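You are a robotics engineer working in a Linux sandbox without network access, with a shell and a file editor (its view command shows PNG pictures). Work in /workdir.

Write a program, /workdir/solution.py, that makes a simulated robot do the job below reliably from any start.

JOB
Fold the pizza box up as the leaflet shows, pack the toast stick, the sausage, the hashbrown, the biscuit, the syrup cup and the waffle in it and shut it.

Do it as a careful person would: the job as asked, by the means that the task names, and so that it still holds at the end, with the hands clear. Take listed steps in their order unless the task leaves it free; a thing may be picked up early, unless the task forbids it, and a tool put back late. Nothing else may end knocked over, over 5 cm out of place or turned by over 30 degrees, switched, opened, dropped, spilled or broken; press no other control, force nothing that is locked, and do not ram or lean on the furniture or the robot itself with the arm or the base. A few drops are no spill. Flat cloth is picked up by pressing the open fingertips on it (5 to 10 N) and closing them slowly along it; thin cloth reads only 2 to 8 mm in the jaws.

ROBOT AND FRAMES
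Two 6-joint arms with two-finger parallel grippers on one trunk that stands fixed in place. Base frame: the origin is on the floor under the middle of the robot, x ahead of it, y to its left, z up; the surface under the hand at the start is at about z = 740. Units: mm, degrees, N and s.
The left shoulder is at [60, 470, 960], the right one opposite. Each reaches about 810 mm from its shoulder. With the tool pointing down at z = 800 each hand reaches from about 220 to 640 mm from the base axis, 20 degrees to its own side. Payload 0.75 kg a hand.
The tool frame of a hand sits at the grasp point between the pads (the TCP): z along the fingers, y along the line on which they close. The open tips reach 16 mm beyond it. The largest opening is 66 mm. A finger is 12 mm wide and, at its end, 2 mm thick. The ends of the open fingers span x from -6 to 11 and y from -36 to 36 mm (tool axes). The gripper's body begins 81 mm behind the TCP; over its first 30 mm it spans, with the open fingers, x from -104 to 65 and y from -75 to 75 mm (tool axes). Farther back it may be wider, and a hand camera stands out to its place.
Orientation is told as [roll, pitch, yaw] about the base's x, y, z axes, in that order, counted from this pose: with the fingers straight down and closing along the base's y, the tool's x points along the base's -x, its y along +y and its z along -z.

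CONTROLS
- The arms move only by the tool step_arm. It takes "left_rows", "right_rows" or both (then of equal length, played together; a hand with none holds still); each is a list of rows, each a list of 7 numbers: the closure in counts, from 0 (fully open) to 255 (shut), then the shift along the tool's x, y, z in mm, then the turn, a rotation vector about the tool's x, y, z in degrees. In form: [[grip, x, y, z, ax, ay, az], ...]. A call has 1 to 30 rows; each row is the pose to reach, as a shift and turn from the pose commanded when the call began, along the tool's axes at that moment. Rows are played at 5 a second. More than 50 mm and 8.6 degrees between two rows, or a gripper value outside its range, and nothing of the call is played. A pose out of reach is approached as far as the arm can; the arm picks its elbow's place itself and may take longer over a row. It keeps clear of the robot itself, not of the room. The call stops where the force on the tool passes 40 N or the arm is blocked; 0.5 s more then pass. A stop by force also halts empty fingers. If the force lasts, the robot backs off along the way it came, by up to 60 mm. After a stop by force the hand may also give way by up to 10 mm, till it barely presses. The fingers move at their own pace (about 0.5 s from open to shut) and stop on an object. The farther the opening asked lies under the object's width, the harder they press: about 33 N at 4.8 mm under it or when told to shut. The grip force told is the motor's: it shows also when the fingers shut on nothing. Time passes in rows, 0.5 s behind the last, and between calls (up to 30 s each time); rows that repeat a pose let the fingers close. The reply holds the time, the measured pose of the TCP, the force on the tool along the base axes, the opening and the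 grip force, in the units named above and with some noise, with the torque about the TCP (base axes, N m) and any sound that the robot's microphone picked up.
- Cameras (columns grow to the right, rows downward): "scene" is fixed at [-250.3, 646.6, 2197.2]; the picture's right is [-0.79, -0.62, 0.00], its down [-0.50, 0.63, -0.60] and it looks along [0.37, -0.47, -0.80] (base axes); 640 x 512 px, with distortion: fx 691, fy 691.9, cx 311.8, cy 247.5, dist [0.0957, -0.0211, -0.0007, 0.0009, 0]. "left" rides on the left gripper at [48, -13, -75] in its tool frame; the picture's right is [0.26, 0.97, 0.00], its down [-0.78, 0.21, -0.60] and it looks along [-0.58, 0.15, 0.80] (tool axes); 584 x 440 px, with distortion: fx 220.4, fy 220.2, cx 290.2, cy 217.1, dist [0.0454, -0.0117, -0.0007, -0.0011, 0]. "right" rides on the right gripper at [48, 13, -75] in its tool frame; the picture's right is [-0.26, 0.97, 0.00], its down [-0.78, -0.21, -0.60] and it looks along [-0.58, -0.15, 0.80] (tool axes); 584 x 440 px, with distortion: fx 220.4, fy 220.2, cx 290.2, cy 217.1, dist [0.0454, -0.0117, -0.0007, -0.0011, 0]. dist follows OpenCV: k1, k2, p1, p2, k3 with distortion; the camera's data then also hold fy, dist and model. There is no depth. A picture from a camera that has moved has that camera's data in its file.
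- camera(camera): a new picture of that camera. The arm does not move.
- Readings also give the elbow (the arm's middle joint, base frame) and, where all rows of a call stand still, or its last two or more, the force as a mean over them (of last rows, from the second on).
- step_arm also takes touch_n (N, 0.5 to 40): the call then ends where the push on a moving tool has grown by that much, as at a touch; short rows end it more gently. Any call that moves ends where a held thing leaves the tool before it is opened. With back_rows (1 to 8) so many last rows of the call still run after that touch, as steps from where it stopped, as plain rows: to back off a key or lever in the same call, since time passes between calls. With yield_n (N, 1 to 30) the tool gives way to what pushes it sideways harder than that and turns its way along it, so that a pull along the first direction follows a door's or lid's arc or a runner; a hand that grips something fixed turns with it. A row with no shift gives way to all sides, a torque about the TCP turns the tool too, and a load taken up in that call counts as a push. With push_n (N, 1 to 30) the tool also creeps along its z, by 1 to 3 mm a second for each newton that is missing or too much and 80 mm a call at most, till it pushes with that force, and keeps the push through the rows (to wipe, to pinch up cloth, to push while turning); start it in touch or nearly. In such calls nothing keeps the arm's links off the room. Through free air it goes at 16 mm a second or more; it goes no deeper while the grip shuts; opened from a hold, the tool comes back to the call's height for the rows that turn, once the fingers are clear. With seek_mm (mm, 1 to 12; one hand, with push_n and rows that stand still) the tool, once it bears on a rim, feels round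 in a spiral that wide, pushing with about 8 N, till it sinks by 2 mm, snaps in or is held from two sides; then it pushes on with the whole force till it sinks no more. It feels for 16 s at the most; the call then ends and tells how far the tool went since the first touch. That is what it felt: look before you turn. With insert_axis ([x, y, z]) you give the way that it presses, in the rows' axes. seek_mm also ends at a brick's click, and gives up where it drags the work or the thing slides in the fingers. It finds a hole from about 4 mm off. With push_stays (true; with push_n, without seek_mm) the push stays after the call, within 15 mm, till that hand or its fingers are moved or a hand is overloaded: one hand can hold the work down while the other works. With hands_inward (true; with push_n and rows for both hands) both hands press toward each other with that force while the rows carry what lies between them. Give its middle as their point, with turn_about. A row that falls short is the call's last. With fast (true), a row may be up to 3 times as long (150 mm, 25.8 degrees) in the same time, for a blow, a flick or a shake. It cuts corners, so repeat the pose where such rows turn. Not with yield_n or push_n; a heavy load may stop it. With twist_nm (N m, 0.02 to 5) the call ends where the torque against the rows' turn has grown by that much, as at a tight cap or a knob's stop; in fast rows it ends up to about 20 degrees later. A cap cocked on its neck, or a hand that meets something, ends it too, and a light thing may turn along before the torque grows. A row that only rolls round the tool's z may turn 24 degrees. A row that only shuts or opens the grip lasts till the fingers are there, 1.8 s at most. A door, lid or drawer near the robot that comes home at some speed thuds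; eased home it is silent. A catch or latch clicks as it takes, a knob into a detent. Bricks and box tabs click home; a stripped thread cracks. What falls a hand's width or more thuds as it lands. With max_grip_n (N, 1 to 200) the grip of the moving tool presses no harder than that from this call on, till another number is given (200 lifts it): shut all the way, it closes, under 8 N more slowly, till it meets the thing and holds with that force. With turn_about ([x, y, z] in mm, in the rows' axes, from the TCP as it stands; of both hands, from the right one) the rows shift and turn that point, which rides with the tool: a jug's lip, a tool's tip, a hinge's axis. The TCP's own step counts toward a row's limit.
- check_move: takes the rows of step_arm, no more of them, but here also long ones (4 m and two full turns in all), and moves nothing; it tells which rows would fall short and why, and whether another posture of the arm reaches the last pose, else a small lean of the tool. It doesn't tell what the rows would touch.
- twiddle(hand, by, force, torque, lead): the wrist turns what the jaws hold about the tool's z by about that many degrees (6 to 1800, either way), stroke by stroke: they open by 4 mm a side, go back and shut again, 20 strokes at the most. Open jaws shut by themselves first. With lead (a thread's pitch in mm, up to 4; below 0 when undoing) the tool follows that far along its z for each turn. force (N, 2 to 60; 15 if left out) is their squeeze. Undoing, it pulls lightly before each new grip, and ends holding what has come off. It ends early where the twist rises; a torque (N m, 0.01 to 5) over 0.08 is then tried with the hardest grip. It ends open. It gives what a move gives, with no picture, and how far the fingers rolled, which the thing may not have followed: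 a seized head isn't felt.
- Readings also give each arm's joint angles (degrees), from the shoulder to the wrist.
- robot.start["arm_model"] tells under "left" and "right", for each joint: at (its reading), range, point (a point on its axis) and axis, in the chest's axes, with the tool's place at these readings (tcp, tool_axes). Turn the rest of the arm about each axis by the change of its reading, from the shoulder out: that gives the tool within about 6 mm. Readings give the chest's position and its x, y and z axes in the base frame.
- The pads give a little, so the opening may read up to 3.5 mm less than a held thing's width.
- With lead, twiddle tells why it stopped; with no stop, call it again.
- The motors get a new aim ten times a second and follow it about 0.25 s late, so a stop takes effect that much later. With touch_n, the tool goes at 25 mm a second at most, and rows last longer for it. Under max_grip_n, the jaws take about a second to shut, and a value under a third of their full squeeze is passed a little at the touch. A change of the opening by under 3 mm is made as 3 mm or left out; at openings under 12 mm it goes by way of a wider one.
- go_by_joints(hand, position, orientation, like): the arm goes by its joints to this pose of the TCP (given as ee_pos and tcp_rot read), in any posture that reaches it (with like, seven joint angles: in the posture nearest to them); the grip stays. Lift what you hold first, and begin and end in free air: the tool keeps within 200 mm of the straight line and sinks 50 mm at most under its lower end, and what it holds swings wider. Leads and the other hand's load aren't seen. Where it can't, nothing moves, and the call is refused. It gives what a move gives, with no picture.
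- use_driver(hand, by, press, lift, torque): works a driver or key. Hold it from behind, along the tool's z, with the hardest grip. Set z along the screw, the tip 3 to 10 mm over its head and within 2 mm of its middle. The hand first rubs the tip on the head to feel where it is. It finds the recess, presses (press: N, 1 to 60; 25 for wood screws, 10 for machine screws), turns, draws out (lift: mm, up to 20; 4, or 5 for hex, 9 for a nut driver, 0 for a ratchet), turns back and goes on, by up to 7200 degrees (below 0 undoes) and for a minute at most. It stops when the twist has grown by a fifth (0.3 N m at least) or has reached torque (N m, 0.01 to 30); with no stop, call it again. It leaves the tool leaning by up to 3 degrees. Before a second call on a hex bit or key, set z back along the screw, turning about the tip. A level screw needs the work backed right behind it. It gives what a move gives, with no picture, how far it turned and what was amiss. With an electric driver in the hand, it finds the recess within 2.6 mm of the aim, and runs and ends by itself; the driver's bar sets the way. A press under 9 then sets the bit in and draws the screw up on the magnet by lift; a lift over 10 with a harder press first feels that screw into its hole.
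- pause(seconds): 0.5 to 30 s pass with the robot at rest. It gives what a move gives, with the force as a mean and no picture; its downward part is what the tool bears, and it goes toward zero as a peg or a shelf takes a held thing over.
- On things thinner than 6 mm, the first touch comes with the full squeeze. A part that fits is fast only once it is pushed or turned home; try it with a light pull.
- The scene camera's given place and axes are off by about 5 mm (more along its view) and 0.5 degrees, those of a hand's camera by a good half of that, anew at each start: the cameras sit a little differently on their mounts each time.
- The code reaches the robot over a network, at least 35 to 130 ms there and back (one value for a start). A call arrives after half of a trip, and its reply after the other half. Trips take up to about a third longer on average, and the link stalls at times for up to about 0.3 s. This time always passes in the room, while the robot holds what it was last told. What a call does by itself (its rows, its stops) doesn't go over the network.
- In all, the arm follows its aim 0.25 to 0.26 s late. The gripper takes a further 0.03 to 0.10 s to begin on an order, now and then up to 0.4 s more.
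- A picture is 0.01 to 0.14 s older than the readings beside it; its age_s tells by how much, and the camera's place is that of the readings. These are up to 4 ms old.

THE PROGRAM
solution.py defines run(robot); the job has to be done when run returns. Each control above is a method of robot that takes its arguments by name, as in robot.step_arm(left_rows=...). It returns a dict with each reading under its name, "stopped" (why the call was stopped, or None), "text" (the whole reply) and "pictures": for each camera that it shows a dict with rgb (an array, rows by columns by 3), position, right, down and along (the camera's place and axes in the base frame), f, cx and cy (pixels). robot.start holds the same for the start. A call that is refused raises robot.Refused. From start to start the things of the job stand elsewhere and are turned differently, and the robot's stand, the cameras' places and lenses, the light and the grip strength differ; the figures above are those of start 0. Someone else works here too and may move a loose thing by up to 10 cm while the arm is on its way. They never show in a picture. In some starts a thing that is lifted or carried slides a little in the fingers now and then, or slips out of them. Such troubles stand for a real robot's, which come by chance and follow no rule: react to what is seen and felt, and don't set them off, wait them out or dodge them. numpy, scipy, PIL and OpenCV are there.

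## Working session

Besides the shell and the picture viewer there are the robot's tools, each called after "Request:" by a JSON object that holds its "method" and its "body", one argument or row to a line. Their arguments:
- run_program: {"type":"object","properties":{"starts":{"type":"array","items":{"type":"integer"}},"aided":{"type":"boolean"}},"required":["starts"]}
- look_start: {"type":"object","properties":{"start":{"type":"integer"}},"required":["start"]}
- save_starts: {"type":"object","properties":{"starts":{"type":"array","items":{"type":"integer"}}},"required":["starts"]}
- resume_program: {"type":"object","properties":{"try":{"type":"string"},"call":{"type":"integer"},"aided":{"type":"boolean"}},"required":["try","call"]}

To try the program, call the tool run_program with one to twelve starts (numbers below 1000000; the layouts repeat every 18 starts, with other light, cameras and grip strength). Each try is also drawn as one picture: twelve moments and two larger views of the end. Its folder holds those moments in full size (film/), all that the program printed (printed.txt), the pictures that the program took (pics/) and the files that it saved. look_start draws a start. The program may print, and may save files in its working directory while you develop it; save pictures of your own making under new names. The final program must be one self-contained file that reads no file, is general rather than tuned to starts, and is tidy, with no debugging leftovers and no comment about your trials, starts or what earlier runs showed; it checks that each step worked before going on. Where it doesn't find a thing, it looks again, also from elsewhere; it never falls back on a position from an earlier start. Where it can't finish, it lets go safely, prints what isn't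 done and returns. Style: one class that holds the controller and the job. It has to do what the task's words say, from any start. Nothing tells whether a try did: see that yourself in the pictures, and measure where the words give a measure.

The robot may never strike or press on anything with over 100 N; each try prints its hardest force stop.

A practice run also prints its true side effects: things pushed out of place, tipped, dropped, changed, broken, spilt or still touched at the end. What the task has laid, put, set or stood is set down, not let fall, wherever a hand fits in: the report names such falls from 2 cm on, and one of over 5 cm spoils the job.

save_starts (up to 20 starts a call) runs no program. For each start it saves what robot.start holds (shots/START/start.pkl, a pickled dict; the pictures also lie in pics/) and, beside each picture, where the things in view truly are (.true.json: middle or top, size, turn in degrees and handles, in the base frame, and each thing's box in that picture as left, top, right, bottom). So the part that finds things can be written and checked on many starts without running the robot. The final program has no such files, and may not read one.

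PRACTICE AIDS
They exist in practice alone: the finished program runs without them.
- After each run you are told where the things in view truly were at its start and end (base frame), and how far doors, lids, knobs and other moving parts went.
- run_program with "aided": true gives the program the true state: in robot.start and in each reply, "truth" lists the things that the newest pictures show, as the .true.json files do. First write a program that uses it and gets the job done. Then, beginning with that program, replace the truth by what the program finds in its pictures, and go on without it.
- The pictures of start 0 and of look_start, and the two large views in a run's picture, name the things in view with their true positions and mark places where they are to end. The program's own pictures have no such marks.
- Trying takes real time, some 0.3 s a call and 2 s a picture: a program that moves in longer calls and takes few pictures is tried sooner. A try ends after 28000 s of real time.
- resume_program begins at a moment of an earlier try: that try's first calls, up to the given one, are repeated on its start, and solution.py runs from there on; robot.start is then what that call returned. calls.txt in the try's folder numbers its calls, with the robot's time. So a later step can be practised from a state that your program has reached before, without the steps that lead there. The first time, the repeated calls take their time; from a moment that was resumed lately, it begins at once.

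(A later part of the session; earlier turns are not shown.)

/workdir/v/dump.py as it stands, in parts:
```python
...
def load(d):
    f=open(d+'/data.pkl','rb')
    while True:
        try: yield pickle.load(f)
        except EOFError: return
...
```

```bash
cd /workdir; cat src/c_vision.py
```

```text
    # ------------------------------------------------------------------ seeing

    def shoot(self, name):
        """A new picture, with the joint angles and the mount of the camera that took it."""
        picture = dict(self.call("camera", camera=name)["pictures"][name], name=name)
        if name in HANDS:
            tip, tool = self.read_pose(name)
            picture["joints"] = self.read_joints(name)
            picture["mount"] = ((picture["position"] - tip) @ tool, tool.T @ camera_axes(picture))
            picture["opening"] = self.reading[name + "_width"]
        return picture

    def camera_pose(self, picture, state=None):
        """The camera's true place and axes."""
        state = self.state if state is None else state
        name = picture["name"]
        if name == "scene":
            return picture["position"] + state[SCENE][:3], turn(state[SCENE][3:]) @ camera_axes(picture)
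        tip, tool = forward(name, picture["joints"] + state[JOINTS[name]])
        tool = turn(state[WOBBLE][3:]) @ tool @ turn(state[MOUNT[name]])
        place, axes = picture["mount"]
        return tip + state[WOBBLE][:3] + tool @ (place + self.camera_shift[name]), tool @ axes

    def project(self, picture, points, state=None):
        place, axes = self.camera_pose(picture, state)
        return pixels(picture, (points - place) @ axes)

    def sight_fingers(self, pictures):
        """Finds how a hand's camera sits, from the edges of the open fingers in its pictures."""
        lines = []
        for s in (-1, 1):
            lines += [((2.5, 33 * s, 0), (-3.5, 33 * s, 0), Z), ((-5.6, 33 * s, -4.7), (-9.6, 33 * s, -57.7), -X),
                      ((6.05, 37.6 * s, -4.7), (10.9, 46.9 * s, -27.7), Y * s)]
        points = np.concatenate([np.linspace(a, b, 8) for a, b, _ in lines])
        ways = np.repeat([unit(vec(*b) - vec(*a)) for a, b, _ in lines], 8, 0)
        outs = np.repeat([out for _, _, out in lines], 8, 0)
        first = pictures[0]
        red = np.mean([cv2.GaussianBlur(p["rgb"][..., 0].astype(np.float32), (0, 0), 0.7) for p in pictures], 0)
        place, axes = first["mount"]
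        shift = vec(0, 0, -1.7)

        def seen(offset, at=points):
            return pixels(first, (at - place - offset) @ axes)

        for span in (18, 10, 5, 3):
            spot = seen(shift)
            normal = unit(seen(shift, points + ways) - spot)[:, ::-1] * [-1, 1]
            normal *= np.sign(((seen(shift, points + outs) - spot) * normal).sum(1))[:, None]
            steps = np.arange(-span - 2, span + 2.01, 0.25)
            line = sample(red, spot[:, None] + steps[:, None] * normal[:, None])
            rise = (line[:, 12:-4] - line[:, 4:-12]) / (line[:, :-16] + 30)
            found = rise.max(1) > 0.25
            target = spot + steps[8:-8][rise.argmax(1), None] * normal
            for _ in range(5):
                miss = ((target - seen(shift)) * normal).sum(1)
                slope = np.stack([((seen(shift + d) - seen(shift)) * normal).sum(1) for d in np.eye(3)], 1)
                weight = found / (1 + (miss / max(0.5, span / 5)) ** 2)
                shift = shift + np.linalg.solve(slope.T @ (slope * weight[:, None]) + np.eye(3) / 50,
                                                slope.T @ (weight * miss) - shift / 50)
        self.camera_shift[first["name"]] = shift

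    def top_view(self, picture, height, corner, size, scale):
        """The picture as seen from straight above at that height; rows run along x, columns along y."""
        x, y = np.meshgrid(*(corner[i] + np.arange(0, size[i], scale) for i in (0, 1)), indexing="ij")
        place, axes = self.camera_pose(picture)
        points = (np.stack([x, y, np.full_like(x, height)], -1) - place) @ axes
        spot = pixels(picture, points).astype(np.float32)
        spot[np.hypot(points[..., 0], points[..., 1]) > 1.8 * points[..., 2]] = -9
        return cv2.remap(picture["rgb"], spot[..., 0], spot[..., 1], cv2.INTER_LINEAR)

    def find_blank(self, picture):
        """Finds the flat blank anywhere on the table; tells how well it matches, from 0 to 1."""
        corner, scale, half = vec(-250, -1150), 5.0, 72
        view = self.top_view(picture, TABLE + CARD, corner, (1400, 2100), scale).astype(np.float32)
        warmth = np.log((view[..., 0] + 8) / (view[..., 2] + 8))
        card = ((warmth < 0.42) & (view[..., 2] > 85)).astype(np.float32)
        wood = ((warmth > 0.55) & (view[..., 0] > 60)).astype(np.float32)
        middle = vec(0, -90, 0)
        best = (-1,)
        for yaw in range(-180, 180, 3):
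            shape = np.zeros((2 * half + 1,) * 2, np.uint8)
            for *_, outline in PANELS.values():
                points = (np.c_[outline, np.zeros(len(outline))] - middle) @ turn(Z * yaw).T / scale + half
                cv2.fillPoly(shape, [np.round(points[:, 1::-1]).astype(np.int32)], 1)
            rim = cv2.dilate(shape, np.ones((7, 7))) - shape
            score = cv2.matchTemplate(card - wood, np.float32(shape / shape.sum() - 0.5 * rim / rim.sum()),
                                      cv2.TM_CCORR) / 1.5
            row, column = np.unravel_index(score.argmax(), score.shape)
            best = max(best, (score.max(), yaw, row, column))
        score, yaw, row, column = best
        self.state[BOX] = [*(corner + (vec(row, column) + half) * scale - (turn(Z * yaw) @ middle)[:2]), yaw]
        self.forget(BOX, [15, 15, 3])
        return score

    def forget(self, where, spread):
        """Widens the doubt about a part of the state."""
        index = np.atleast_1d(np.arange(STATE_SIZE)[where])
        self.covariance[index, index] += np.square(spread)

    def edge_points(self, state, local):
        poses = panel_poses(state)
        points = np.zeros_like(local)
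        for name, (rotation, shift) in poses.items():
            mine = EDGE_PANEL == name
            points[mine] = local[mine] @ rotation.T + shift
        return points

    def hidden(self, eye, points):
        """Which of the box's edge points lie behind another of its panels."""
        covered = np.zeros(len(points), bool)
        for name, (rotation, shift) in panel_poses(self.state).items():
            a, b = (eye - shift) @ rotation - Z * CARD / 2, (points - shift) @ rotation - Z * CARD / 2
            crosses = (a[2] * b[:, 2] < 0) & (np.abs(b[:, 2]) > CARD / 2 + 0.5) & (EDGE_PANEL != name)
            outline = np.float32(PANELS[name][3])
            for i in np.flatnonzero(crosses & ~covered):
                hit = a + (b[i] - a) * a[2] / (a[2] - b[i, 2])
                covered[i] = cv2.pointPolygonTest(outline, (hit[0], hit[1]), True) > -3
        return covered

    @staticmethod
    def tints(picture):
        """The picture's blue, in which card is bright, and its warmth, in which wood is."""
        rgb = cv2.GaussianBlur(picture["rgb"].astype(np.float32), (0, 0), 0.7)
        return rgb[..., 2], np.log((rgb[..., 0] + 8) / (rgb[..., 2] + 8))

    def search(self, picture, reach=28.0, swing=9.0):
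        """Moves the box's estimate to where its outline best parts card from wood."""
        blue, warmth = self.tints(picture)
        card, wood = (warmth < 0.42) & (blue > 55), warmth > 0.55
        eye, axes = self.camera_pose(picture)
        points = self.edge_points(self.state, EDGE_PLACE + Z * CARD / 2)
        out = self.edge_points(self.state, EDGE_PLACE + Z * CARD / 2 + EDGE_OUT) - points
        pick = np.flatnonzero(~self.hidden(eye, points))[::2]
        margin = (2.5 + 2 * np.linalg.norm(points - eye, axis=1) / picture["f"])[:, None]
        steps = np.arange(-reach, reach + 0.1, 4.0)
        shifts = np.stack(np.meshgrid(steps, steps, [0.0]), -1).reshape(-1, 1, 3)
        middle, best = self.at(0, 0, 0), (-1,)
        for yaw in np.arange(-swing, swing + 0.1, 1.5):
            agree = 1
            for mask, side in ((card, -1), (wood, 1)):
                ahead = (((points + side * margin * out)[pick] - middle) @ turn(Z * yaw).T + middle + shifts - eye) @ axes
                spot = np.round(pixels(picture, ahead)).astype(int)
                inside = np.all((spot >= 0) & (spot < mask.shape[::-1]), -1) & (np.hypot(ahead[..., 0], ahead[..., 1]) < 1.9 * ahead[..., 2])
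                spot[~inside] = 0
                agree = agree * (mask[spot[..., 1], spot[..., 0]] & inside)
            score = agree.sum(1) * (1 - 0.1 * (np.linalg.norm(shifts[:, 0], axis=1) / reach + abs(yaw) / swing))
            best = max(best, (score.max(), *shifts[score.argmax(), 0, :2], yaw))
        self.state[BOX] += best[1:]

    def observe(self, picture, panels=tuple(PANELS)):
        """Corrects the state by the cut edges of these panels; returns the points that fit."""
        self.state[WOBBLE] = 0
        self.covariance[WOBBLE, :] = self.covariance[:, WOBBLE] = 0
        self.forget(WOBBLE, [0.7, 0.7, 0.7, 0.2, 0.2, 0.2])
        blue, warmth = self.tints(picture)
        if self.covariance[BOX, BOX][2, 2] > 1:
            self.search(picture)
        prior, trust = self.state.copy(), np.linalg.inv(self.covariance)
        posterior = self.covariance
        for limit in (30, 20, 12, 8, 5, 3, 3):
            eye, axes = self.camera_pose(picture)
            floor = self.edge_points(self.state, EDGE_PLACE)
            up = self.edge_points(self.state, EDGE_PLACE + Z) - floor
            local = EDGE_PLACE + np.outer(((eye - floor) * up).sum(1) > 0, Z * CARD)

            def seen(state, at=local):
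                return self.project(picture, self.edge_points(state, at), state)

            spot = seen(self.state)
            normal = unit(seen(self.state, local + EDGE_WAY) - spot)[:, ::-1] * [-1, 1]
            normal *= np.sign(((seen(self.state, local + EDGE_OUT) - spot) * normal).sum(1))[:, None]
            slope = np.stack([((seen(self.state + d) - spot) * normal).sum(1) / 0.01
                              for d in np.eye(STATE_SIZE) * 0.01], 1)
            points = self.edge_points(self.state, local)
            ahead = (points - eye) @ axes
            usable = (np.isin(EDGE_PANEL, panels) & (np.hypot(ahead[:, 0], ahead[:, 1]) < 1.9 * ahead[:, 2])
                      & np.all((spot > 4) & (spot < vec(*blue.shape[::-1]) - 5), 1) & ~self.hidden(eye, points))
            doubt = np.sqrt(np.einsum("ij,jk,ik->i", slope, self.covariance, slope))
            span = np.minimum(limit, 3 + 3 * doubt)[:, None]
            steps = np.arange(-limit - 4, limit + 4.01, 0.5)
            where = spot[:, None] + steps[:, None] * normal[:, None]
            b, w = sample(blue, where), sample(warmth, where)
            steps = steps[8:-8]
            fall = b[:, 6:-10] - b[:, 10:-6]
            card_to_wood = (w[:, 2:-14] < 0.42) & (b[:, 2:-14] > 55) & (np.maximum(w[:, 13:-3], w[:, 16:]) > w[:, 2:-14] + 0.25)
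            score = fall * card_to_wood * (np.abs(steps) <= span) * (1 - 0.3 * (steps / span) ** 2)
            k, i = score[:, 1:-1].argmax(1) + 1, np.arange(len(spot))
            before, peak, after = fall[i, k - 1], fall[i, k], fall[i, k + 1]
            usable &= (score[i, k] > 12) & (peak >= before) & (peak >= after)
            miss = steps[k] + 0.25 * (before - after) / np.minimum(before - 2 * peak + after, -1e-6)
            step = np.zeros(STATE_SIZE)
            for round_ in range(6):
                noise = max(0.5, limit / (3 + 1.5 * round_))
                weight = usable * 0.2 / noise ** 2 / (1 + ((miss - slope @ step) / noise) ** 2) ** 2
                posterior = np.linalg.inv(slope.T @ (slope * weight[:, None]) + trust)
                step = posterior @ (slope.T @ (weight * miss) - trust @ (self.state - prior))
            self.state = self.state + step
        self.covariance = (posterior + posterior.T) / 2
        return usable & (np.abs(miss - slope @ step) < 1.2)

    # ------------------------------------------------------------------ the box's frame

    def at(self, x, y, z):
        """A point of the box's frame in the base frame."""
        return turn(Z * self.state[BOX][2]) @ vec(x, y, z) + vec(*self.state[BOX][:2], TABLE)

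    def way(self, x, y, z):
        return turn(Z * self.state[BOX][2]) @ vec(x, y, z)

    def local(self, point):
        return (point - self.at(0, 0, 0)) @ turn(Z * self.state[BOX][2])

    def tool(self, along, closing):
        """Tool axes with the fingers along one direction of the box's frame, closing along another."""
        z = unit(self.way(*along))
        x = unit(np.cross(self.way(*closing), z))
        return np.array([x, np.cross(z, x), z]).T
```

```bash
cd /workdir; cat src/d_fold.py src/e_walls.py
```

```text
    # ------------------------------------------------------------------ folding

    def opening(self, hand="right"):
        return self.reading[hand + "_width"]

    def fingertips(self, hand, sense):
        """Where the pinning fingertip and the working one are."""
        tip, tool = self.pose(hand)
        half = tool[:, 1] * sense * self.opening(hand) / 2
        return tip - half, tip + half

    @staticmethod
    def spanning(pinning, working, down, sense):
        """The pose and opening with the fingertips at two points and the fingers about along `down`."""
        across = unit(working - pinning)
        along = unit(down - across * (down @ across))
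        return ((pinning + working) / 2, np.array([np.cross(across * sense, along), across * sense, along]).T,
                np.linalg.norm(working - pinning))

    def crease(self, name, along):
        """A crease that lies on the table, with the hand's easiest way of standing astride it."""
        parent, (x, y), axis, _ = PANELS[name]
        rotation, shift = panel_poses(self.state)[parent]
        y -= 3.4 * (name == "inner")
        origin = (rotation @ (vec(x, y, 0) + np.abs(axis) * along) + shift) * [1, 1, 0] + Z * TABLE
        options = [Crease(origin, unit(np.cross(Z, rotation @ axis)), sense, tilt)
                   for sense in (1, -1) for tilt in (0, 10, -10, 18, -18)]
        return min(options, key=lambda crease: abs(crease.tilt) / 3 + self.strain(
            "right", [self.astride(crease, 5, CARD, lean, 50) for lean in (-5, 10, 20, 28, 36, 45)]))

    @staticmethod
    def astride(crease, inset, height, lean, width):
        """The pose with one fingertip that far inside a crease and that high, the other outside it."""
        lean = turn(np.cross(crease.out, Z) * lean)
        across, along = lean @ crease.out, lean @ turn(crease.out * crease.tilt) @ -Z
        side = np.cross(across * crease.sense, along)
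        lift = TIP_THICKNESS * max(across[2], 0) + TIP_WIDTH / 2 * abs(side[2])
        return (crease.origin - crease.out * inset + Z * (height + lift) + across * width / 2,
                np.array([side, across * crease.sense, along]).T, width)

    def inset(self, crease):
        """How far inside the crease the pinning fingertip is."""
        return (crease.origin - self.fingertips("right", crease.sense)[0]) @ crease.out

    def touched(self, hand, height):
        """Corrects the hand's joints by a touch at which the tip was reckoned that much too high."""
        q = self.joints(hand)
        slope = np.zeros(STATE_SIZE)
        slope[JOINTS[hand]] = [(forward(hand, q + d)[0] - forward(hand, q)[0])[2] / 0.01 for d in np.eye(6) * 0.01]
        self.forget(JOINTS[hand], [0, 0.1, 0.1, 0, 0, 0])
        gain = self.covariance @ slope / (slope @ self.covariance @ slope + 0.3 ** 2)
        self.state -= gain * height
        self.covariance -= np.outer(gain, slope @ self.covariance)

    def pin(self, crease, inset):
        """Feels for the table with one fingertip and pins the card with the other; returns the lean at
        which the first just clears the table."""
        low = OPEN * np.sin(np.radians(5))
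        self.press("right", self.astride(crease, inset, low, -5, OPEN), 12)
        table = self.fingertips("right", crease.sense)[1][2]
        self.bear("right", [self.astride(crease, inset, CARD, lean, OPEN) for lean in (-2.6, 0)], -Z * PIN)
        card = self.fingertips("right", crease.sense)[0][2]
        self.tell(f"table {table - TABLE:.2f} card {card - table:.2f}")
        return np.degrees((table + 0.2 - card) / (OPEN - 4))

    def pinned(self, crease, inset, steps, push=PIN, pull=0.0, tighter=0.0, speed=7.0):
        """With one fingertip pressed on the card, goes through these leans and openings. A pull inward
        takes the squeeze off that fingertip, so that it doesn't slide."""
        self.bear("right", [(*self.astride(crease, inset, CARD, lean, width)[:2], width - tighter)
                            for lean, width in steps], -Z * push - crease.out * pull, speed)

    def follow(self, crease, inset):
        """The crease where it lies now that the card has gone along with the pinning fingertip."""
        shift = (self.fingertips("right", crease.sense)[0] + crease.out * inset - crease.origin) * [1, 1, 0]
        self.state[BOX][:2] += (crease.out * (shift @ crease.out))[:2]
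        self.force["right"][:2] = self.load["right"][:2]
        return crease._replace(origin=crease.origin + shift)

    def roll(self, crease, inset, level, length, top):
        """The outer fingertip, which holds the panel's edge, lifts it as the hand rolls over the pinning one."""
        held = self.opening()
        angle = np.arccos(min((held - inset) / length, 1))

        def span(lean):
            ahead = angle + np.arcsin(inset / length * np.sin(np.radians(lean)))
            return held + length * (np.cos(ahead) - np.cos(angle)) - inset * (1 - np.cos(np.radians(lean)))

        leans = np.r_[level + 0.6, level + 1.6, level + 3.5] if top < STEEPEST else []
        self.pinned(crease, inset, [(lean, span(lean)) for lean in np.r_[leans, np.linspace(5, top, 2 + int(top / 8))]],
                    pull=4, tighter=10, speed=60)
        self.peek(f"rolled {top} {span(top):.1f} inset {self.inset(crease):.1f}")
        kept = self.opening() > span(top) - 7
        wide = min(held + 6, OPEN)
        self.pinned(crease, inset, [(top - 5, (self.opening() + wide) / 2), (top - 12, wide), (level, wide)], 13, speed=60)
        return kept

    def raise_panel(self, name, along, length):
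        """Rolls a panel up by its edge till the jaws can shut on it, and leans it over."""
        inset = min(OPEN - length - 4, 10)
        crease = self.crease(name, along)
        tilt, crease = crease.tilt, crease._replace(tilt=0)
        self.move("right", self.astride(crease, inset, 12, -5, OPEN), speed=15)
        self.settle("right")
        level = self.pin(crease, inset)
        inset = self.inset(crease)
        span, lifted = length + inset, False
        for count in range(11):
            self.squeeze = 9.0
            self.pinned(crease, inset, [(level, span)] * 2, pull=4, tighter=12, speed=60)
            self.tell(f"pinch {span:.1f} inset {self.inset(crease):.1f}")
            if self.opening() < 0.84 * length + 2:
                break
            if count == 3 and not lifted:
                raise Failed("the panel's edge slips off the fingertip")
            touching, span = self.opening() > span - 10, self.opening() - (5 if lifted else 1)
            if touching:
                if self.roll(crease, inset, level, length, STEEPEST if lifted else 25):
                    lifted, crease = True, crease._replace(tilt=tilt)
                crease = self.follow(crease, inset)
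        else:
            raise Failed("the panel doesn't rise")
        crease = crease._replace(tilt=tilt)
        self.squeeze = 16.0
        self.pinned(crease, inset, [(level, self.opening()), (level, inset + 5)], pull=4, tighter=4, speed=4)
        self.tell(f"closed inset {self.inset(crease):.1f}")
        self.squeeze = 200.0
        self.pinned(crease, inset, [(level, CARD)] * 2, 7, tighter=3, speed=60)
        self.tell(f"shut inset {self.inset(crease):.1f}")
        if not 0.8 < self.opening() < 8:
            raise Failed("the jaws don't shut on the panel")
        crease = self.follow(crease, CARD / 2)
        self.pinned(crease, CARD / 2, [(STEEPEST + 1, CARD)], 9, tighter=3)
        self.peek("leant")
        self.pinned(crease, CARD / 2, [(25, 9), (0, 25), (-1, 40)], 10)
        crease = self.follow(crease, CARD / 2)
        self.move("right", self.astride(crease, 3, 9, -1, 40), speed=6)
        self.state[FOLD[name]] = lasting(86 + STEEPEST)
        self.peek("raised")
        return crease

    @staticmethod
    def reaching(inset, radius, angle):
        """The lean and opening that put the outer fingertip on a panel at that radius and angle."""
        a = np.radians(angle)
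        out = inset + TIP_THICKNESS + radius * np.cos(a) + CARD / 2 * np.sin(a)
        up = radius * np.sin(a) - CARD / 2 * (1 + np.cos(a))
        return np.degrees(np.arctan2(up, out)), np.hypot(out, up) - TIP_THICKNESS

    def flatten(self, name, crease, length):
        """Bends a raised panel right over and presses it flat, so that it springs back to upright."""
        first, last = min(length + 4, OPEN - length * np.cos(np.radians(self.state[FOLD[name]]))), length + 7
        self.move("right", self.astride(crease, first, 9, -1, OPEN), speed=10)
        self.press("right", self.astride(crease, first, CARD, 0, OPEN), PIN)
        self.tell(f"pin 2 {first:.1f} {self.inset(crease):.1f}")

        def sweep(*stations):
            return [self.astride(crease, inset, CARD, *self.reaching(inset, 0.6 * length, angle))
                    for inset, angle in stations]

        self.squeeze = 20.0
        self.bear("right", sweep(*[(first, angle) for angle in (75, 90, 105, 120, 135, 147)]), -Z * 18, speed=5)
        self.peek("swept")
        self.bear("right", sweep(((first + last) / 2, 155), (last, 165), (last, 175), (last, 183)), -Z * 20, speed=4)
        self.peek("flat")
        self.bear("right", sweep(*[(last, angle) for angle in (165, 145, 125, 105, 95)])
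                  + [self.astride(crease, last, CARD, 0, OPEN)], -Z * PIN)
        self.peek("back")
        crease = self.follow(crease, last)
        self.move("right", self.astride(crease, last, 10, 0, OPEN), self.astride(crease, 33, 16, 0, OPEN),
                  self.astride(crease, 33, 85, 0, OPEN), speed=15)
        self.state[FOLD[name]] = 90

    def stand_up(self, name, along, length, upright=True):
        """Raises a flat panel and bends it over that far, so that it springs back to about upright."""
        crease = self.crease(name, along)
        self.log("crease", name, crease.sense, crease.tilt)
        self.travel("right", *self.astride(crease, 8, 40, -5, OPEN))
        self.look("hover")
        crease = self.raise_panel(name, along, length)
        if upright:
            self.flatten(name, crease, length)
        else:
            self.move("right", self.astride(crease, 8, 90, 0, 50), speed=25)
        self.forget(FOLD[name], 4)
        self.forget(BOX, [6, 6, 2])
        self.look("stood")

    def drag(self, *goals):
        """Presses both fingertips on the middle of the flat blank and slides it through these places."""
        start = self.at(0, 0, 0)

        def pose(height, place=start):
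            return self.at(0, -85, CARD + height) + (vec(*place[:2], TABLE) - start), from_rpy([0, 0, 0]), OPEN

        self.travel("right", *pose(10))
        self.press("right", pose(0), 10)
        before = self.pose("right")[0]
        for goal in goals:
            way = pose(0, goal)[0] - self.pose("right")[0]
            if np.linalg.norm(way) > 8:
                self.bear("right", [pose(0, goal)], unit(way) * 3.5 - Z * 10, speed=8, rows=7)
        self.state[BOX][:2] += (self.pose("right")[0] - before)[:2]
        self.forget(BOX, [15, 15, 3])
        self.move("right", (self.pose("right")[0] + Z * 10, *pose(0)[1:]), speed=5)

    def retreat(self, hand):
        """Lets go and lifts the hand clear, without digging a fingertip in."""
        self.squeeze = 200.0
        self.aim[hand], self.force[hand], self.effort[hand] = self.joints(hand), np.zeros(3), np.zeros(6)
        tip, tool = self.pose(hand)
        wide = np.clip(self.opening(hand) + 10, 25, OPEN)
        tip = tip + Z * (3 + (wide - self.opening(hand)) / 2 * abs(tool[2, 1]))
        clear = tip - tool[:, 2] * max(TABLE + 95 - tip[2], 0) / max(-tool[2, 2], 0.7)
        self.move(hand, (tip, tool, wide), speed=6)
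        self.move(hand, (clear, tool), speed=20)

    def attempt(self, step, *arguments, tries=4):
        """Does a step; where it goes wrong, lets go, finds the box anew and tries again."""
        for count in range(tries):
            try:
                return step(*arguments)
            except Failed as trouble:
                self.log("RETRY", step.__name__, arguments, trouble)
                for hand in HANDS:
                    if self.pose(hand)[0][2] < TABLE + 90:
                        self.retreat(hand)
                if count == tries - 1:
                    raise
                self.forget(BOX, [10, 10, 4])
                self.look("again")

    def shift(self, side, goal):
        """Takes a side wall between the fingers and slides the box to a pose."""
        s = 1 if side == "far" else -1
        start, goal = self.state[BOX].copy(), vec(*goal)

        def pose(place, height, sense, width):
            axes = turn(Z * place[2])
            return vec(*place[:2], TABLE + height) + axes @ vec(s * 99, -30, 0), axes @ turn(Z * 90 * sense) @ DOWN, width

        sense = min((1, -1), key=lambda sense: self.strain("right", [pose(p, 28, sense, 0) for p in (start, goal)]))
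        self.travel("right", *pose(start, 28, sense, 44))
        self.squeeze = 200.0
        self.grip("right", 0, rows=2)
        if not 0.8 < self.opening() < 5:
            raise Failed("the side wall isn't between the fingers")
        before = self.pose("right")
        self.tell("wall held")
        count = 1 + int(abs(goal[2] - start[2]) / 4)
        self.move("right", *[pose(start + (goal - start) * k / count, 29, sense, 0) for k in range(1, count + 1)], speed=16)
        after = self.pose("right")
        yaw = turn_of(after[1] @ before[1].T)[2]
        self.state[BOX] = [*(after[0] + turn(Z * yaw) @ (self.at(0, 0, 0) - before[0]))[:2], start[2] + yaw]
        self.forget(BOX, [4, 4, 1.5])
        self.tell("shifted")
        self.grip("right", 44, rows=2)
        self.move("right", pose(goal, 110, sense, 44), speed=30)

    def fold_ear(self, side, end):
        """One fingertip pins the floor near the corner while the hand turns and shuts the ear against it."""
        name = f"{side} {end} ear"
        s, e = (1 if side == "far" else -1), (1 if end == "front" else -1)

        def pose(heading, width, sense, height=0.0, slant=0.0):
            across = self.way(-s * np.sin(np.radians(heading)), e * np.cos(np.radians(heading)), 0.05)
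            pinning = self.at(s * 76, e * 66, CARD + height)
            return self.spanning(pinning, pinning + unit(across) * width, self.way(-s * slant, 0, -1), sense)

        sweep = ((-27, 60), (-8, 53), (14, 35), (33, 18), (52, CARD + 2))
        sense = min((1, -1), key=lambda sense: self.strain(
            "right", [pose(heading, width, sense) for heading, width in ((-58, OPEN),) + sweep]))
        self.travel("right", *pose(-58, OPEN, sense, 62))
        self.settle("right")
        self.move("right", pose(-58, OPEN, sense, 8), speed=14)
        self.tell("beside ear")
        self.press("right", pose(-58, OPEN, sense), 15)
        self.tell("pinned")
        self.squeeze = 20.0
        self.bear("right", [pose(heading, width, sense) for heading, width in sweep[:3]], -Z * 15)
        self.peek("ear half")
        self.bear("right", [pose(heading, width, sense) for heading, width in sweep[3:]], -Z * 15)
        self.peek("ear over")
        self.bear("right", [pose(45, 30, sense), pose(40, OPEN, sense)], -Z * 12, speed=9)
        self.peek("ear free")
        self.move("right", pose(40, OPEN, sense, 10), pose(40, OPEN, sense, 100), speed=25)
        self.state[FOLD[name]] = 70
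        self.forget(FOLD[name], 6)
        self.forget(BOX, [6, 6, 2])

    def together(self, *steps, speed=7.0):
        """Moves both hands in step; a step gives, for each hand, a waypoint."""
        tracks = {hand: [(self.aim[hand], self.width[hand], self.force[hand])] for hand in HANDS}
        for step in steps:
            parts = {hand: self.track(hand, [step[hand]], speed, tracks[hand][-1]) for hand in HANDS}
            count = max(map(len, parts.values()))
            for hand in HANDS:
                start = tracks[hand][-1]
                tracks[hand] += self.track(hand, [step[hand]], speed, start, count)
        self.play({hand: track[1:] for hand, track in tracks.items()})

    def outside(self, y, z, lean, width, sense, slant=0.0, x=0.0):
        """The left hand's pose with its outer fingertip there, leaning out over the front wall and along it."""
        axes = turn(self.way(-lean, 0, 0)) @ turn(self.way(0, -slant, 0))
        across, along = axes @ self.way(0, 1, 0), axes @ -Z
        return (self.at(x, y, z) - across * width / 2,
                np.array([np.cross(across * sense, along), across * sense, along]).T, width)

    def holding_floor(self, ahead=0.0, height=0.0):
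        """The right hand's pose with both fingertips on the back of the floor."""
        return self.at(0, ahead - 68, CARD + 1.5 + height), self.tool((0, 0.4, -1), (-1, 0, 0)), 56.0
```

```bash
cd /workdir; cat src/z_dev.py exp/common.py exp/e9.py; sed -n '/^def experiment/,$p' runs/034_start8/solution.py
```

```text
import pickle, traceback, time
PEEK = True
np.set_printoptions(suppress=True, precision=1, linewidth=220)
NAMES = {"pizza box front wall": "front", "pizza box wall top": "top", "pizza box inner wall": "inner",
         "pizza box back wall": "back", "pizza box lid": "lid", "pizza box lid flap": "flap"}
for a_, b_ in (("left", "far"), ("right", "near")):
    NAMES.update({f"pizza box {a_} side": b_, f"pizza box {a_} front ear": b_ + " front ear",
                  f"pizza box {a_} back ear": b_ + " back ear", f"pizza box {a_} lid wing": b_ + " wing"})
SHORT = {n: "".join(w[0] for w in n.split()).upper() if " " in n else n for n in CREASES}


def overlay(job, picture, path):
    im = picture["rgb"].copy()
    k = 2
    im = cv2.resize(im, None, fx=k, fy=k, interpolation=cv2.INTER_CUBIC)
    eye, axes = job.camera_pose(picture)
    pts = job.edge_points(job.state, EDGE_PLACE + Z * 1.5)
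    ah = (pts - eye) @ axes
    ok = (np.hypot(ah[:, 0], ah[:, 1]) < 1.9 * ah[:, 2]) & ~job.hidden(eye, pts)
    for u in job.project(picture, pts)[ok]:
        if np.abs(u).max() < 2000:
            cv2.circle(im, tuple(np.round((u + .5) * k - .5).astype(int)), 1, (255, 0, 0), -1)
    cv2.imwrite(path, im[..., ::-1])


class Dev(PizzaBoxJob):
    def __init__(self, robot, resume=None):
        super().__init__(robot)
        self.calls, self.truth, self.shots = 0, {}, 0
        if resume:
            self.__dict__.update(pickle.load(open(resume, "rb")))
            self.reading = robot.start if "left_ee_pos" in robot.start else self.reading
        self.robot = robot
        self.take_truth(robot.start)
        self.logfile = open("log.txt", "w", buffering=1)

    def take_truth(self, reply):
        for t in reply.get("truth", []):
            self.truth[t["name"]] = dict(t, call=self.calls)

    def log(self, *a):
        print(f"[{self.calls} {self.reading['time_s']:.0f}s]", *a, file=self.logfile)

    def call(self, control, **arguments):
        reply = super().call(control, **arguments)
        self.calls += 1
        self.take_truth(reply)
        if control == "step_arm":
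            self.datafile = getattr(self, "datafile", None) or open("data.pkl", "wb")
            pickle.dump(({k: v for k, v in reply.items() if k.startswith(("left", "right", "time"))}, arguments, dict(self.command),
                         dict(self.aim), dict(self.force), dict(self.trend), self.state[:12].copy()), self.datafile); self.datafile.flush()
        extra = [l for l in reply["text"].split("\n") if not l.startswith(("left", "right", "chest", "time", "taken"))]
        if extra:
            self.log("NOTE", extra)
        return reply

    def shoot(self, name):
        picture = super().shoot(name)
        self.shots += 1
        pickle.dump((picture, self.state.copy(), self.covariance.copy(), self.camera_shift, dict(self.truth), self.calls),
                    open(f"shot{self.calls:04d}.pkl", "wb"))
        return picture

    def mark(self, name):
        d = {k: v for k, v in self.__dict__.items() if k not in ("robot", "logfile", "datafile", "send")}
        pickle.dump(d, open(f"mark_{name}.pkl", "wb"))
        self.log("MARK", name, "call", self.calls)

    def angles(self):
        return {NAMES[n]: t["now"] for n, t in self.truth.items() if n in NAMES and t["call"] == self.calls}

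    def true_box(self):
        t = self.truth["pizza box"]
        return vec(*t["centre"][:2], wrap(t["yaw"] - 180))

    def tell(self, label, hand="right"):
        p, r = self.pose(hand)
        t = self.truth.get("pizza box")
        self.log(label, "tip", self.local(p), "err", self.local(p) - self.local(forward(hand, self.aim[hand])[0]),
                 "w", self.reading[hand + "_width"], "gf", self.reading[hand + "_gripper_force"],
                 "F", vec(*self.reading[hand + "_contact_force"]) @ turn(Z * self.state[BOX][2]),
                 "box", t and (*map(int, t["centre"]), int(wrap(t["yaw"] - 180)), t["tilt"]),
                 " ".join(f"{SHORT[n]}={a:.0f}" for n, a in self.angles().items() if abs(a) > 0.7))

    def peek(self, label, camera="right"):
        if PEEK and not self.angles():
            self.snap(camera, label.replace(" ", "_"))
        self.tell(label)

    def sync(self, camera="scene"):
        """dev: take box pose and folds from the truth"""
        if camera: self.shoot(camera)
        a = self.angles()
        for n, v in a.items():
            self.state[FOLD[n]] = v
        s = self.state.copy(); s[BOX] = self.true_box()
        self.state[BOX] = s[BOX] + vec(0, -3, -0.6)
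        self.log("sync", self.state[BOX], {SHORT[n]: round(v) for n, v in a.items() if abs(v) > 1})

    def look(self, label, camera="right", **k):
        p = self.shoot(camera)
        n = self.observe(p, **k).sum()
        overlay(self, p, f"ov_{self.calls:04d}_{label}.png")
        self.log("look", label, n, self.state[BOX], self.true_box(), self.state[WOBBLE],
                 {SHORT[n]: (round(self.state[FOLD[n]]), round(a)) for n, a in self.angles().items() if abs(a) + abs(self.state[FOLD[n]]) > 1})

    def snap(self, camera, name=None):
        picture = self.shoot(camera)
        keep = self.state.copy()
        for n, a in self.angles().items():
            self.state[FOLD[n]] = a
        overlay(self, picture, f"ov_{self.calls:04d}_{name or camera}.png")
        self.state = keep
        return picture


def run(robot):
    job = Dev(robot, RESUME)
    try:
        experiment(job)
    except Exception:
        job.log(traceback.format_exc())
        print(traceback.format_exc()[-120:])
    job.mark("end")


def slow(j, every=1):
    """dev: log every few rows"""
    def send(batch, send=j.send):
        n = send(batch[:every])
        h = next(iter(batch[0]))
        p, r = j.pose(h); w = j.reading[h + "_width"]; t = j.truth["pizza box"]
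        j.log("   row", j.local(p - r[:, 1] * w / 2), j.local(p + r[:, 1] * w / 2), "w", w, "cmd %.1f" % batch[n - 1][h][2], "gf", j.reading[h + "_gripper_force"],
              "F", vec(*j.reading[h + "_contact_force"]) @ turn(Z * j.state[BOX][2]), t["centre"], t["tilt"],
              " ".join(f"{SHORT[n]}={a:.0f}" for n, a in j.angles().items() if abs(a) > 0.7))
        return n
    j.send = send
EDGE=[210,178,230,190,282,194,178,190,166,186,166,274,278,298,274,170,170,278]
BOXES=[(385,-298),(410,-128),(432,-237),(350,-251),(517,-284),(422,-227),(407,-210),(388,-264),(347,-325),(427,-320),(387,-380),(486,-276),(543,-251),(503,-320),(505,-281),(427,-373),(391,-163),(490,-241)]
def startup(j):
    for h in HANDS:
        j.anchor(h)
    j.play({"left": j.track("left", [(vec(290, 470, 1000), from_rpy([0, 0, 0]))], 45),
            "right": j.track("right", [(vec(270, -640, 1000), from_rpy([0, 0, 0]))], 45)})
    p = j.shoot("scene")
    j.log("blank", j.find_blank(p), j.observe(p).sum(), j.state[BOX], j.true_box())
    j.layout = int(np.argmin(np.linalg.norm(np.array(BOXES) - j.state[BOX][:2], axis=1)))
    pics = []
    for (x, y, z), along, yaw in (((-20, -300, 130), (0, 0, -1), 10), ((-20, -200, 130), (0, -.3, -1), 80), ((-50, -60, 130), (.3, 0, -1), 0),
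                                  ((0, -60, 130), (0, .3, -1), -70), ((-90, -120, 70), (0, 0, -1), 90)):
        j.travel("right", j.at(x, y, z), j.tool(along, turn(Z * yaw) @ Y), height=0)
        pics.append(j.shoot("right"))
    j.sight_fingers(pics)
    for p in pics:
        j.log("obs", j.observe(p).sum(), j.state[JOINTS["right"]], j.state[BOX], j.true_box(), j.state[WOBBLE])
    j.log(j.camera_shift)
    j.mark("cal")

def sides(j):
    x, y, _ = j.state[BOX]
    goal = max(EDGE[j.layout] + 172, 390), min(y, -320)
    if np.hypot(goal[0] - x, goal[1] - y) > 15:
        j.attempt(j.drag, (x, goal[1]), goal)
        j.log("dragged", j.state[BOX], j.true_box())
    j.mark("dragged")
    j.attempt(j.stand_up, "near", -20, 53.2)
    j.mark("first")
    j.shift("near", (*goal, -4))
    j.look("shifted")
    j.mark("shifted")
    j.attempt(j.stand_up, "far", -20, 53.2)
    j.mark("sides")

def survey_left(j):
    d = unit((j.at(0, 100, 0) - SHOULDER["left"]) * [1, 1, 0])
    far = np.linalg.norm((j.at(0, 100, 0) - SHOULDER["left"])[:2])
    pics = []
    for back, side, lean, yaw, h in ((150, 0, 10, 0, 170), (110, 40, 30, 60, 150), (110, -60, 30, -60, 150), (50, 0, 38, -95, 130), (50, 0, 38, 95, 130)):
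        r = min(far - back, 560 + 3.3 * lean)
        tip = (SHOULDER["left"] + d * r + np.cross(Z, d) * side) * [1, 1, 0] + Z * (TABLE + h)
        tool = turn(np.cross(d, Z) * lean) @ turn(Z * (np.degrees(np.arctan2(d[1], d[0])) + yaw)) @ DOWN
        j.travel("left", tip, tool, height=0)
        pics.append(j.shoot("left"))
    j.sight_fingers(pics)
    for p in pics:
        j.log("obs", j.observe(p).sum(), j.state[JOINTS["left"]], j.state[BOX], j.true_box(), j.state[WOBBLE])
    overlay(j, pics[1], "ov_cal1.png"); overlay(j, pics[4], "ov_cal4.png")
    j.log(j.camera_shift)
def experiment(j):
    startup(j)
    sides(j)
    j.mark("sides")
    j.fold_ear("near", "front")
    j.look("ear")
def experiment(j):
    def arc(r, a):
        return 101.5 + r * np.cos(np.radians(a)), 1.5 + r * np.sin(np.radians(a))
    sense = 1
    j.travel("right", *j.holding_floor(0, 12))
    j.settle("right")
    j.press("right", j.holding_floor(), 18)
    held = j.pose("right")[0] - j.at(0, 0, 0)
    def go(label, *waypoints, speed=4, tries=1):
        for k in range(tries):
            j.state[BOX][:2] = (j.pose("right")[0] - held)[:2]
            j.move("left", *[j.outside(*w[:4], sense, w[4]) for w in waypoints[-1 if k else 0:]], speed=speed)
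            j.tell(label, "left")
            if j.strive("left") < 2: break
    j.travel("left", *j.outside(190, 45, 33, OPEN, sense))
    j.settle("left")
    j.move("left", j.outside(166, 7, 33, OPEN, sense), speed=12)
    j.settle("left")
    j.press("left", j.outside(163, 1.2, 33, OPEN, sense), 6)
    j.bear("left", [j.outside(153, 1.2, 33, OPEN, sense)], -Z * 4, speed=3)
    j.tell("touch", "left")
    for r, a in ((51, 3), (50.5, 8), (49, 16), (47, 30), (46, 45), (46, 60), (46, 72), (46, 82)):
        go("up", (*arc(r, a), 33 + 9 * (a / 90) ** 2, OPEN, 20 * a / 88))
    go("top", (102, 47, 42, OPEN, 20), tries=3)
    j.snap("right", "up_r")
    j.mark("up")
    j.squeeze = 20.0
    go("in", (102, 47, 42, 46, 20))
    go("over", (103, 36, 35, 45, 20))
    go("over", (103, 26, 28, 42, 20))
    go("over", (103, 25, 22, 34, 22), tries=2)
    j.snap("right", "over_r")
    j.mark("over")
```

View /workdir/v/a.png

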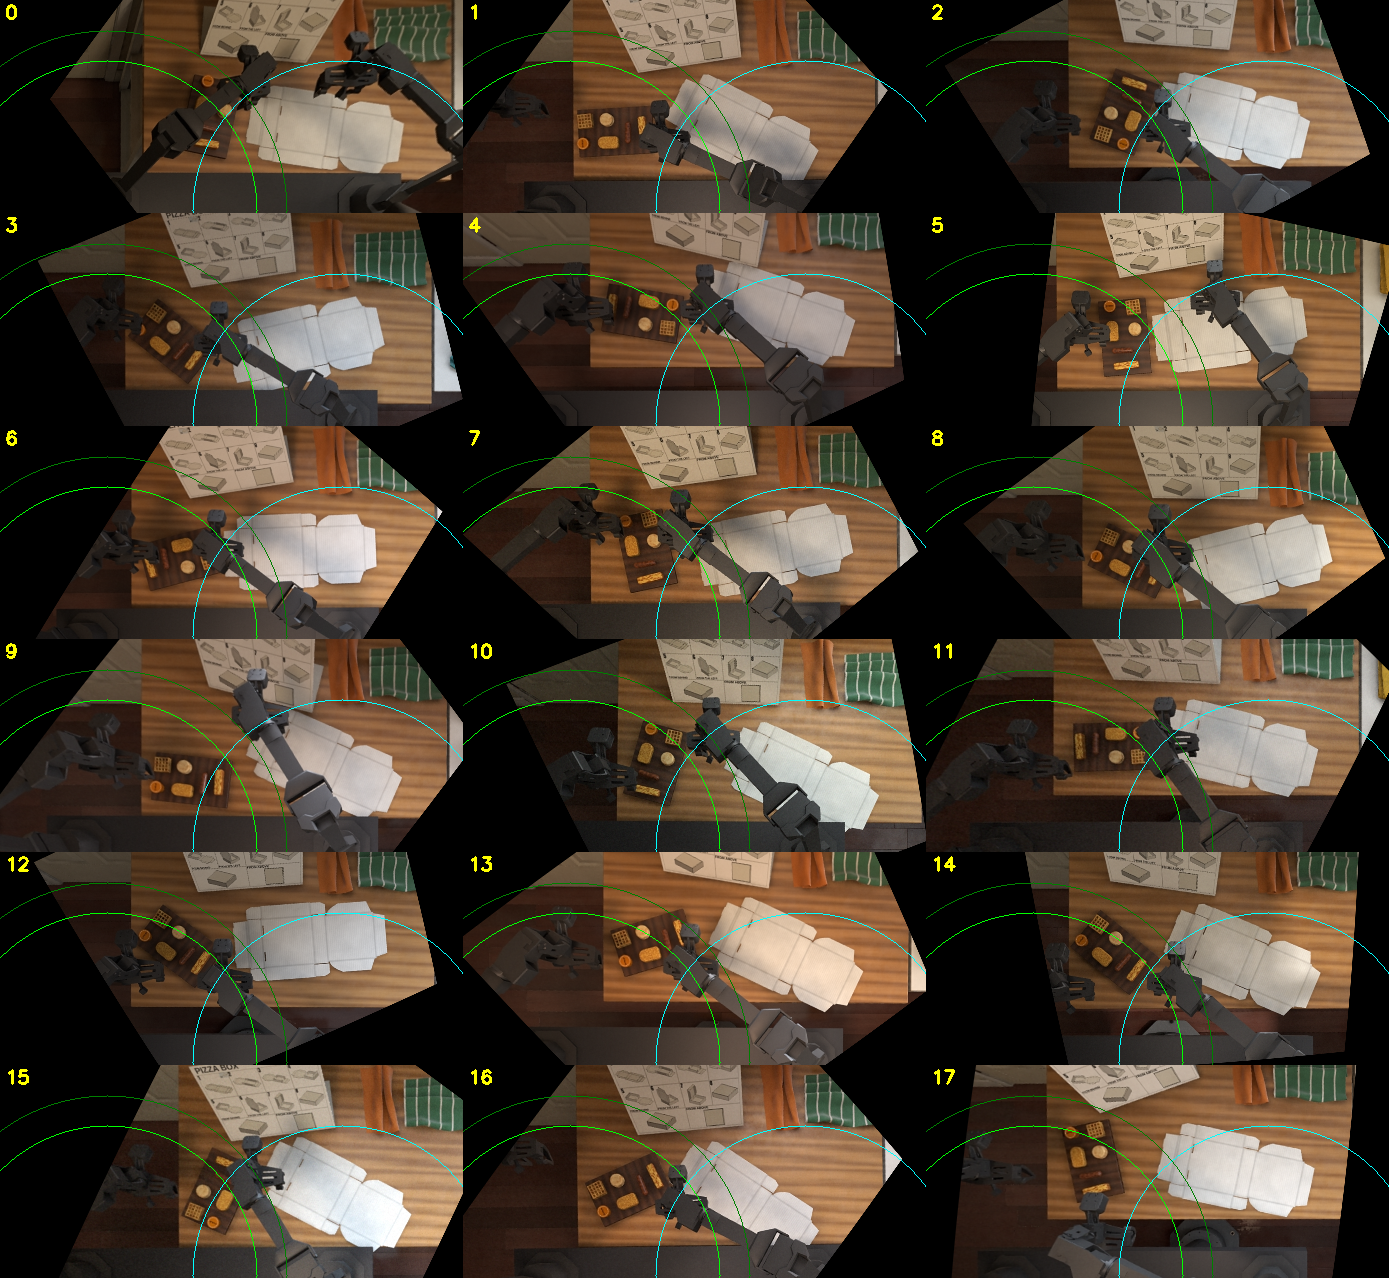

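View /workdir/start0/pics/000_scene.png

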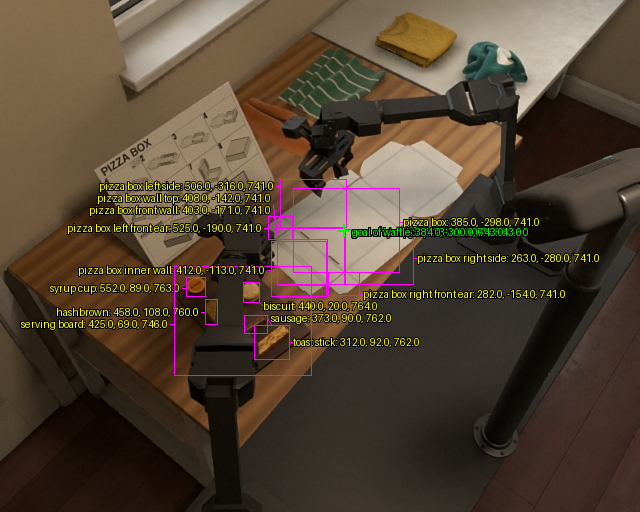

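```bash
cd /workdir; cat v/tops.py v/map.py v/film.py; ls v; python3 -c "
import json;d=json.load(open('shots/0/pics/000_scene.true.json'))
for t in d: print(t)
" | cut -c1-330
```

```text
import sys,pickle,time,json; sys.path.insert(0,'/workdir')
exec(''.join(open('/workdir/src/'+f).read() for f in('a_head.py','b_motion.py','c_vision.py')))
class Rb: pass
ims=[]
for i in range(18):
    r=Rb(); r.start=pickle.load(open(f'/workdir/shots/{i}/start.pkl','rb')); j=PizzaBoxJob(r)
    p=dict(r.start['pictures']['scene'],name='scene')
    s=4.
    v=j.top_view(p,740,vec(50,-950),(850,1850),s).copy()
    for c,rr,col in (((60,470),600,(0,255,0)),((60,470),720,(0,128,0)),((60,-470),600,(0,255,255))):
        cv2.circle(v,(int((c[1]+950)/s),int((c[0]-50)/s)),int(rr/s),col,1)
    v=np.ascontiguousarray(v[::-1,::-1]); cv2.putText(v,str(i),(5,18),0,.6,(255,255,0),2)
    ims.append(v)
cv2.imwrite('v/a.png',np.vstack([np.hstack(ims[k:k+3]) for k in range(0,18,3)])[...,::-1])
import sys,numpy as np
sys.path.insert(0,'/workdir')
import solution as S
from solution import *
J=S.PizzaBoxJob
def cost(poses):
    q=None; worst=0; info=None; qs=[]
    for tip,tool,_ in poses:
        q=inverse('right',tip,tool,like=q)
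        if not within_limits(q,4): return 999
        qs.append(q)
    qs=np.array(qs); room=np.minimum(qs-JOINT_LOW,JOINT_HIGH-qs)
    return (np.maximum(20-room,0).sum(1)+2*np.maximum(20-abs(qs[:,4]),0)).max()
print('phi  '+' '.join(f'{r:6d}' for r in range(160,620,40)))
for phi in range(0,181,15):
    s=f'{phi:4d} '
    for rho in range(160,620,40):
        o=vec(60+rho*np.cos(.3),-470+rho*np.sin(.3),740); out=turn(Z*(phi+17.2))@X
        best=min((cost([J.astride(Crease(o,out,se,t),5,3,l,50) for l in (-5,10,20,28,36,47)])+abs(t)/3,t) for se in (1,-1) for t in (0,10,-10,18,-18))
        s+=' %3d/%2d'%(best[0],abs(best[1])) if best[0]<900 else '      -'
    print(s)
import sys,glob,cv2,numpy as np
# usage: film.py run-prefix  -> v/a.png from overlays or film frames; args: files substrings
d=sorted(glob.glob('/workdir/runs/'+(sys.argv[1] if sys.argv[1]!='.' else '')+'*'))[-1]
fs=[]
for k in sys.argv[2:]:
    fs+=sorted(glob.glob(f'{d}/*{k}*.png')+glob.glob(f'{d}/film/*{k}*.png')+glob.glob(f'{d}/pics/*{k}*.png'))
print(fs)
ims=[cv2.resize(cv2.imread(f),(720,545)) for f in fs]
while len(ims)%2 and len(ims)>1: ims.append(ims[0]*0)
cv2.imwrite('/workdir/v/a.png',np.vstack([np.hstack(ims[k:k+2]) for k in range(0,len(ims),2)]))
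a.png
dump.py
film.py
geo.py
lay.py
lay2.py
map.py
mosaic.png
res.pkl
scenes0.png
scenes1.png
scenes2.png
t1.py
t2.py
t3.py
t4.py
t5.py
t6.py
t7.py
t8.py
tops.py
tq.py
tq2.py
time_s
things
```

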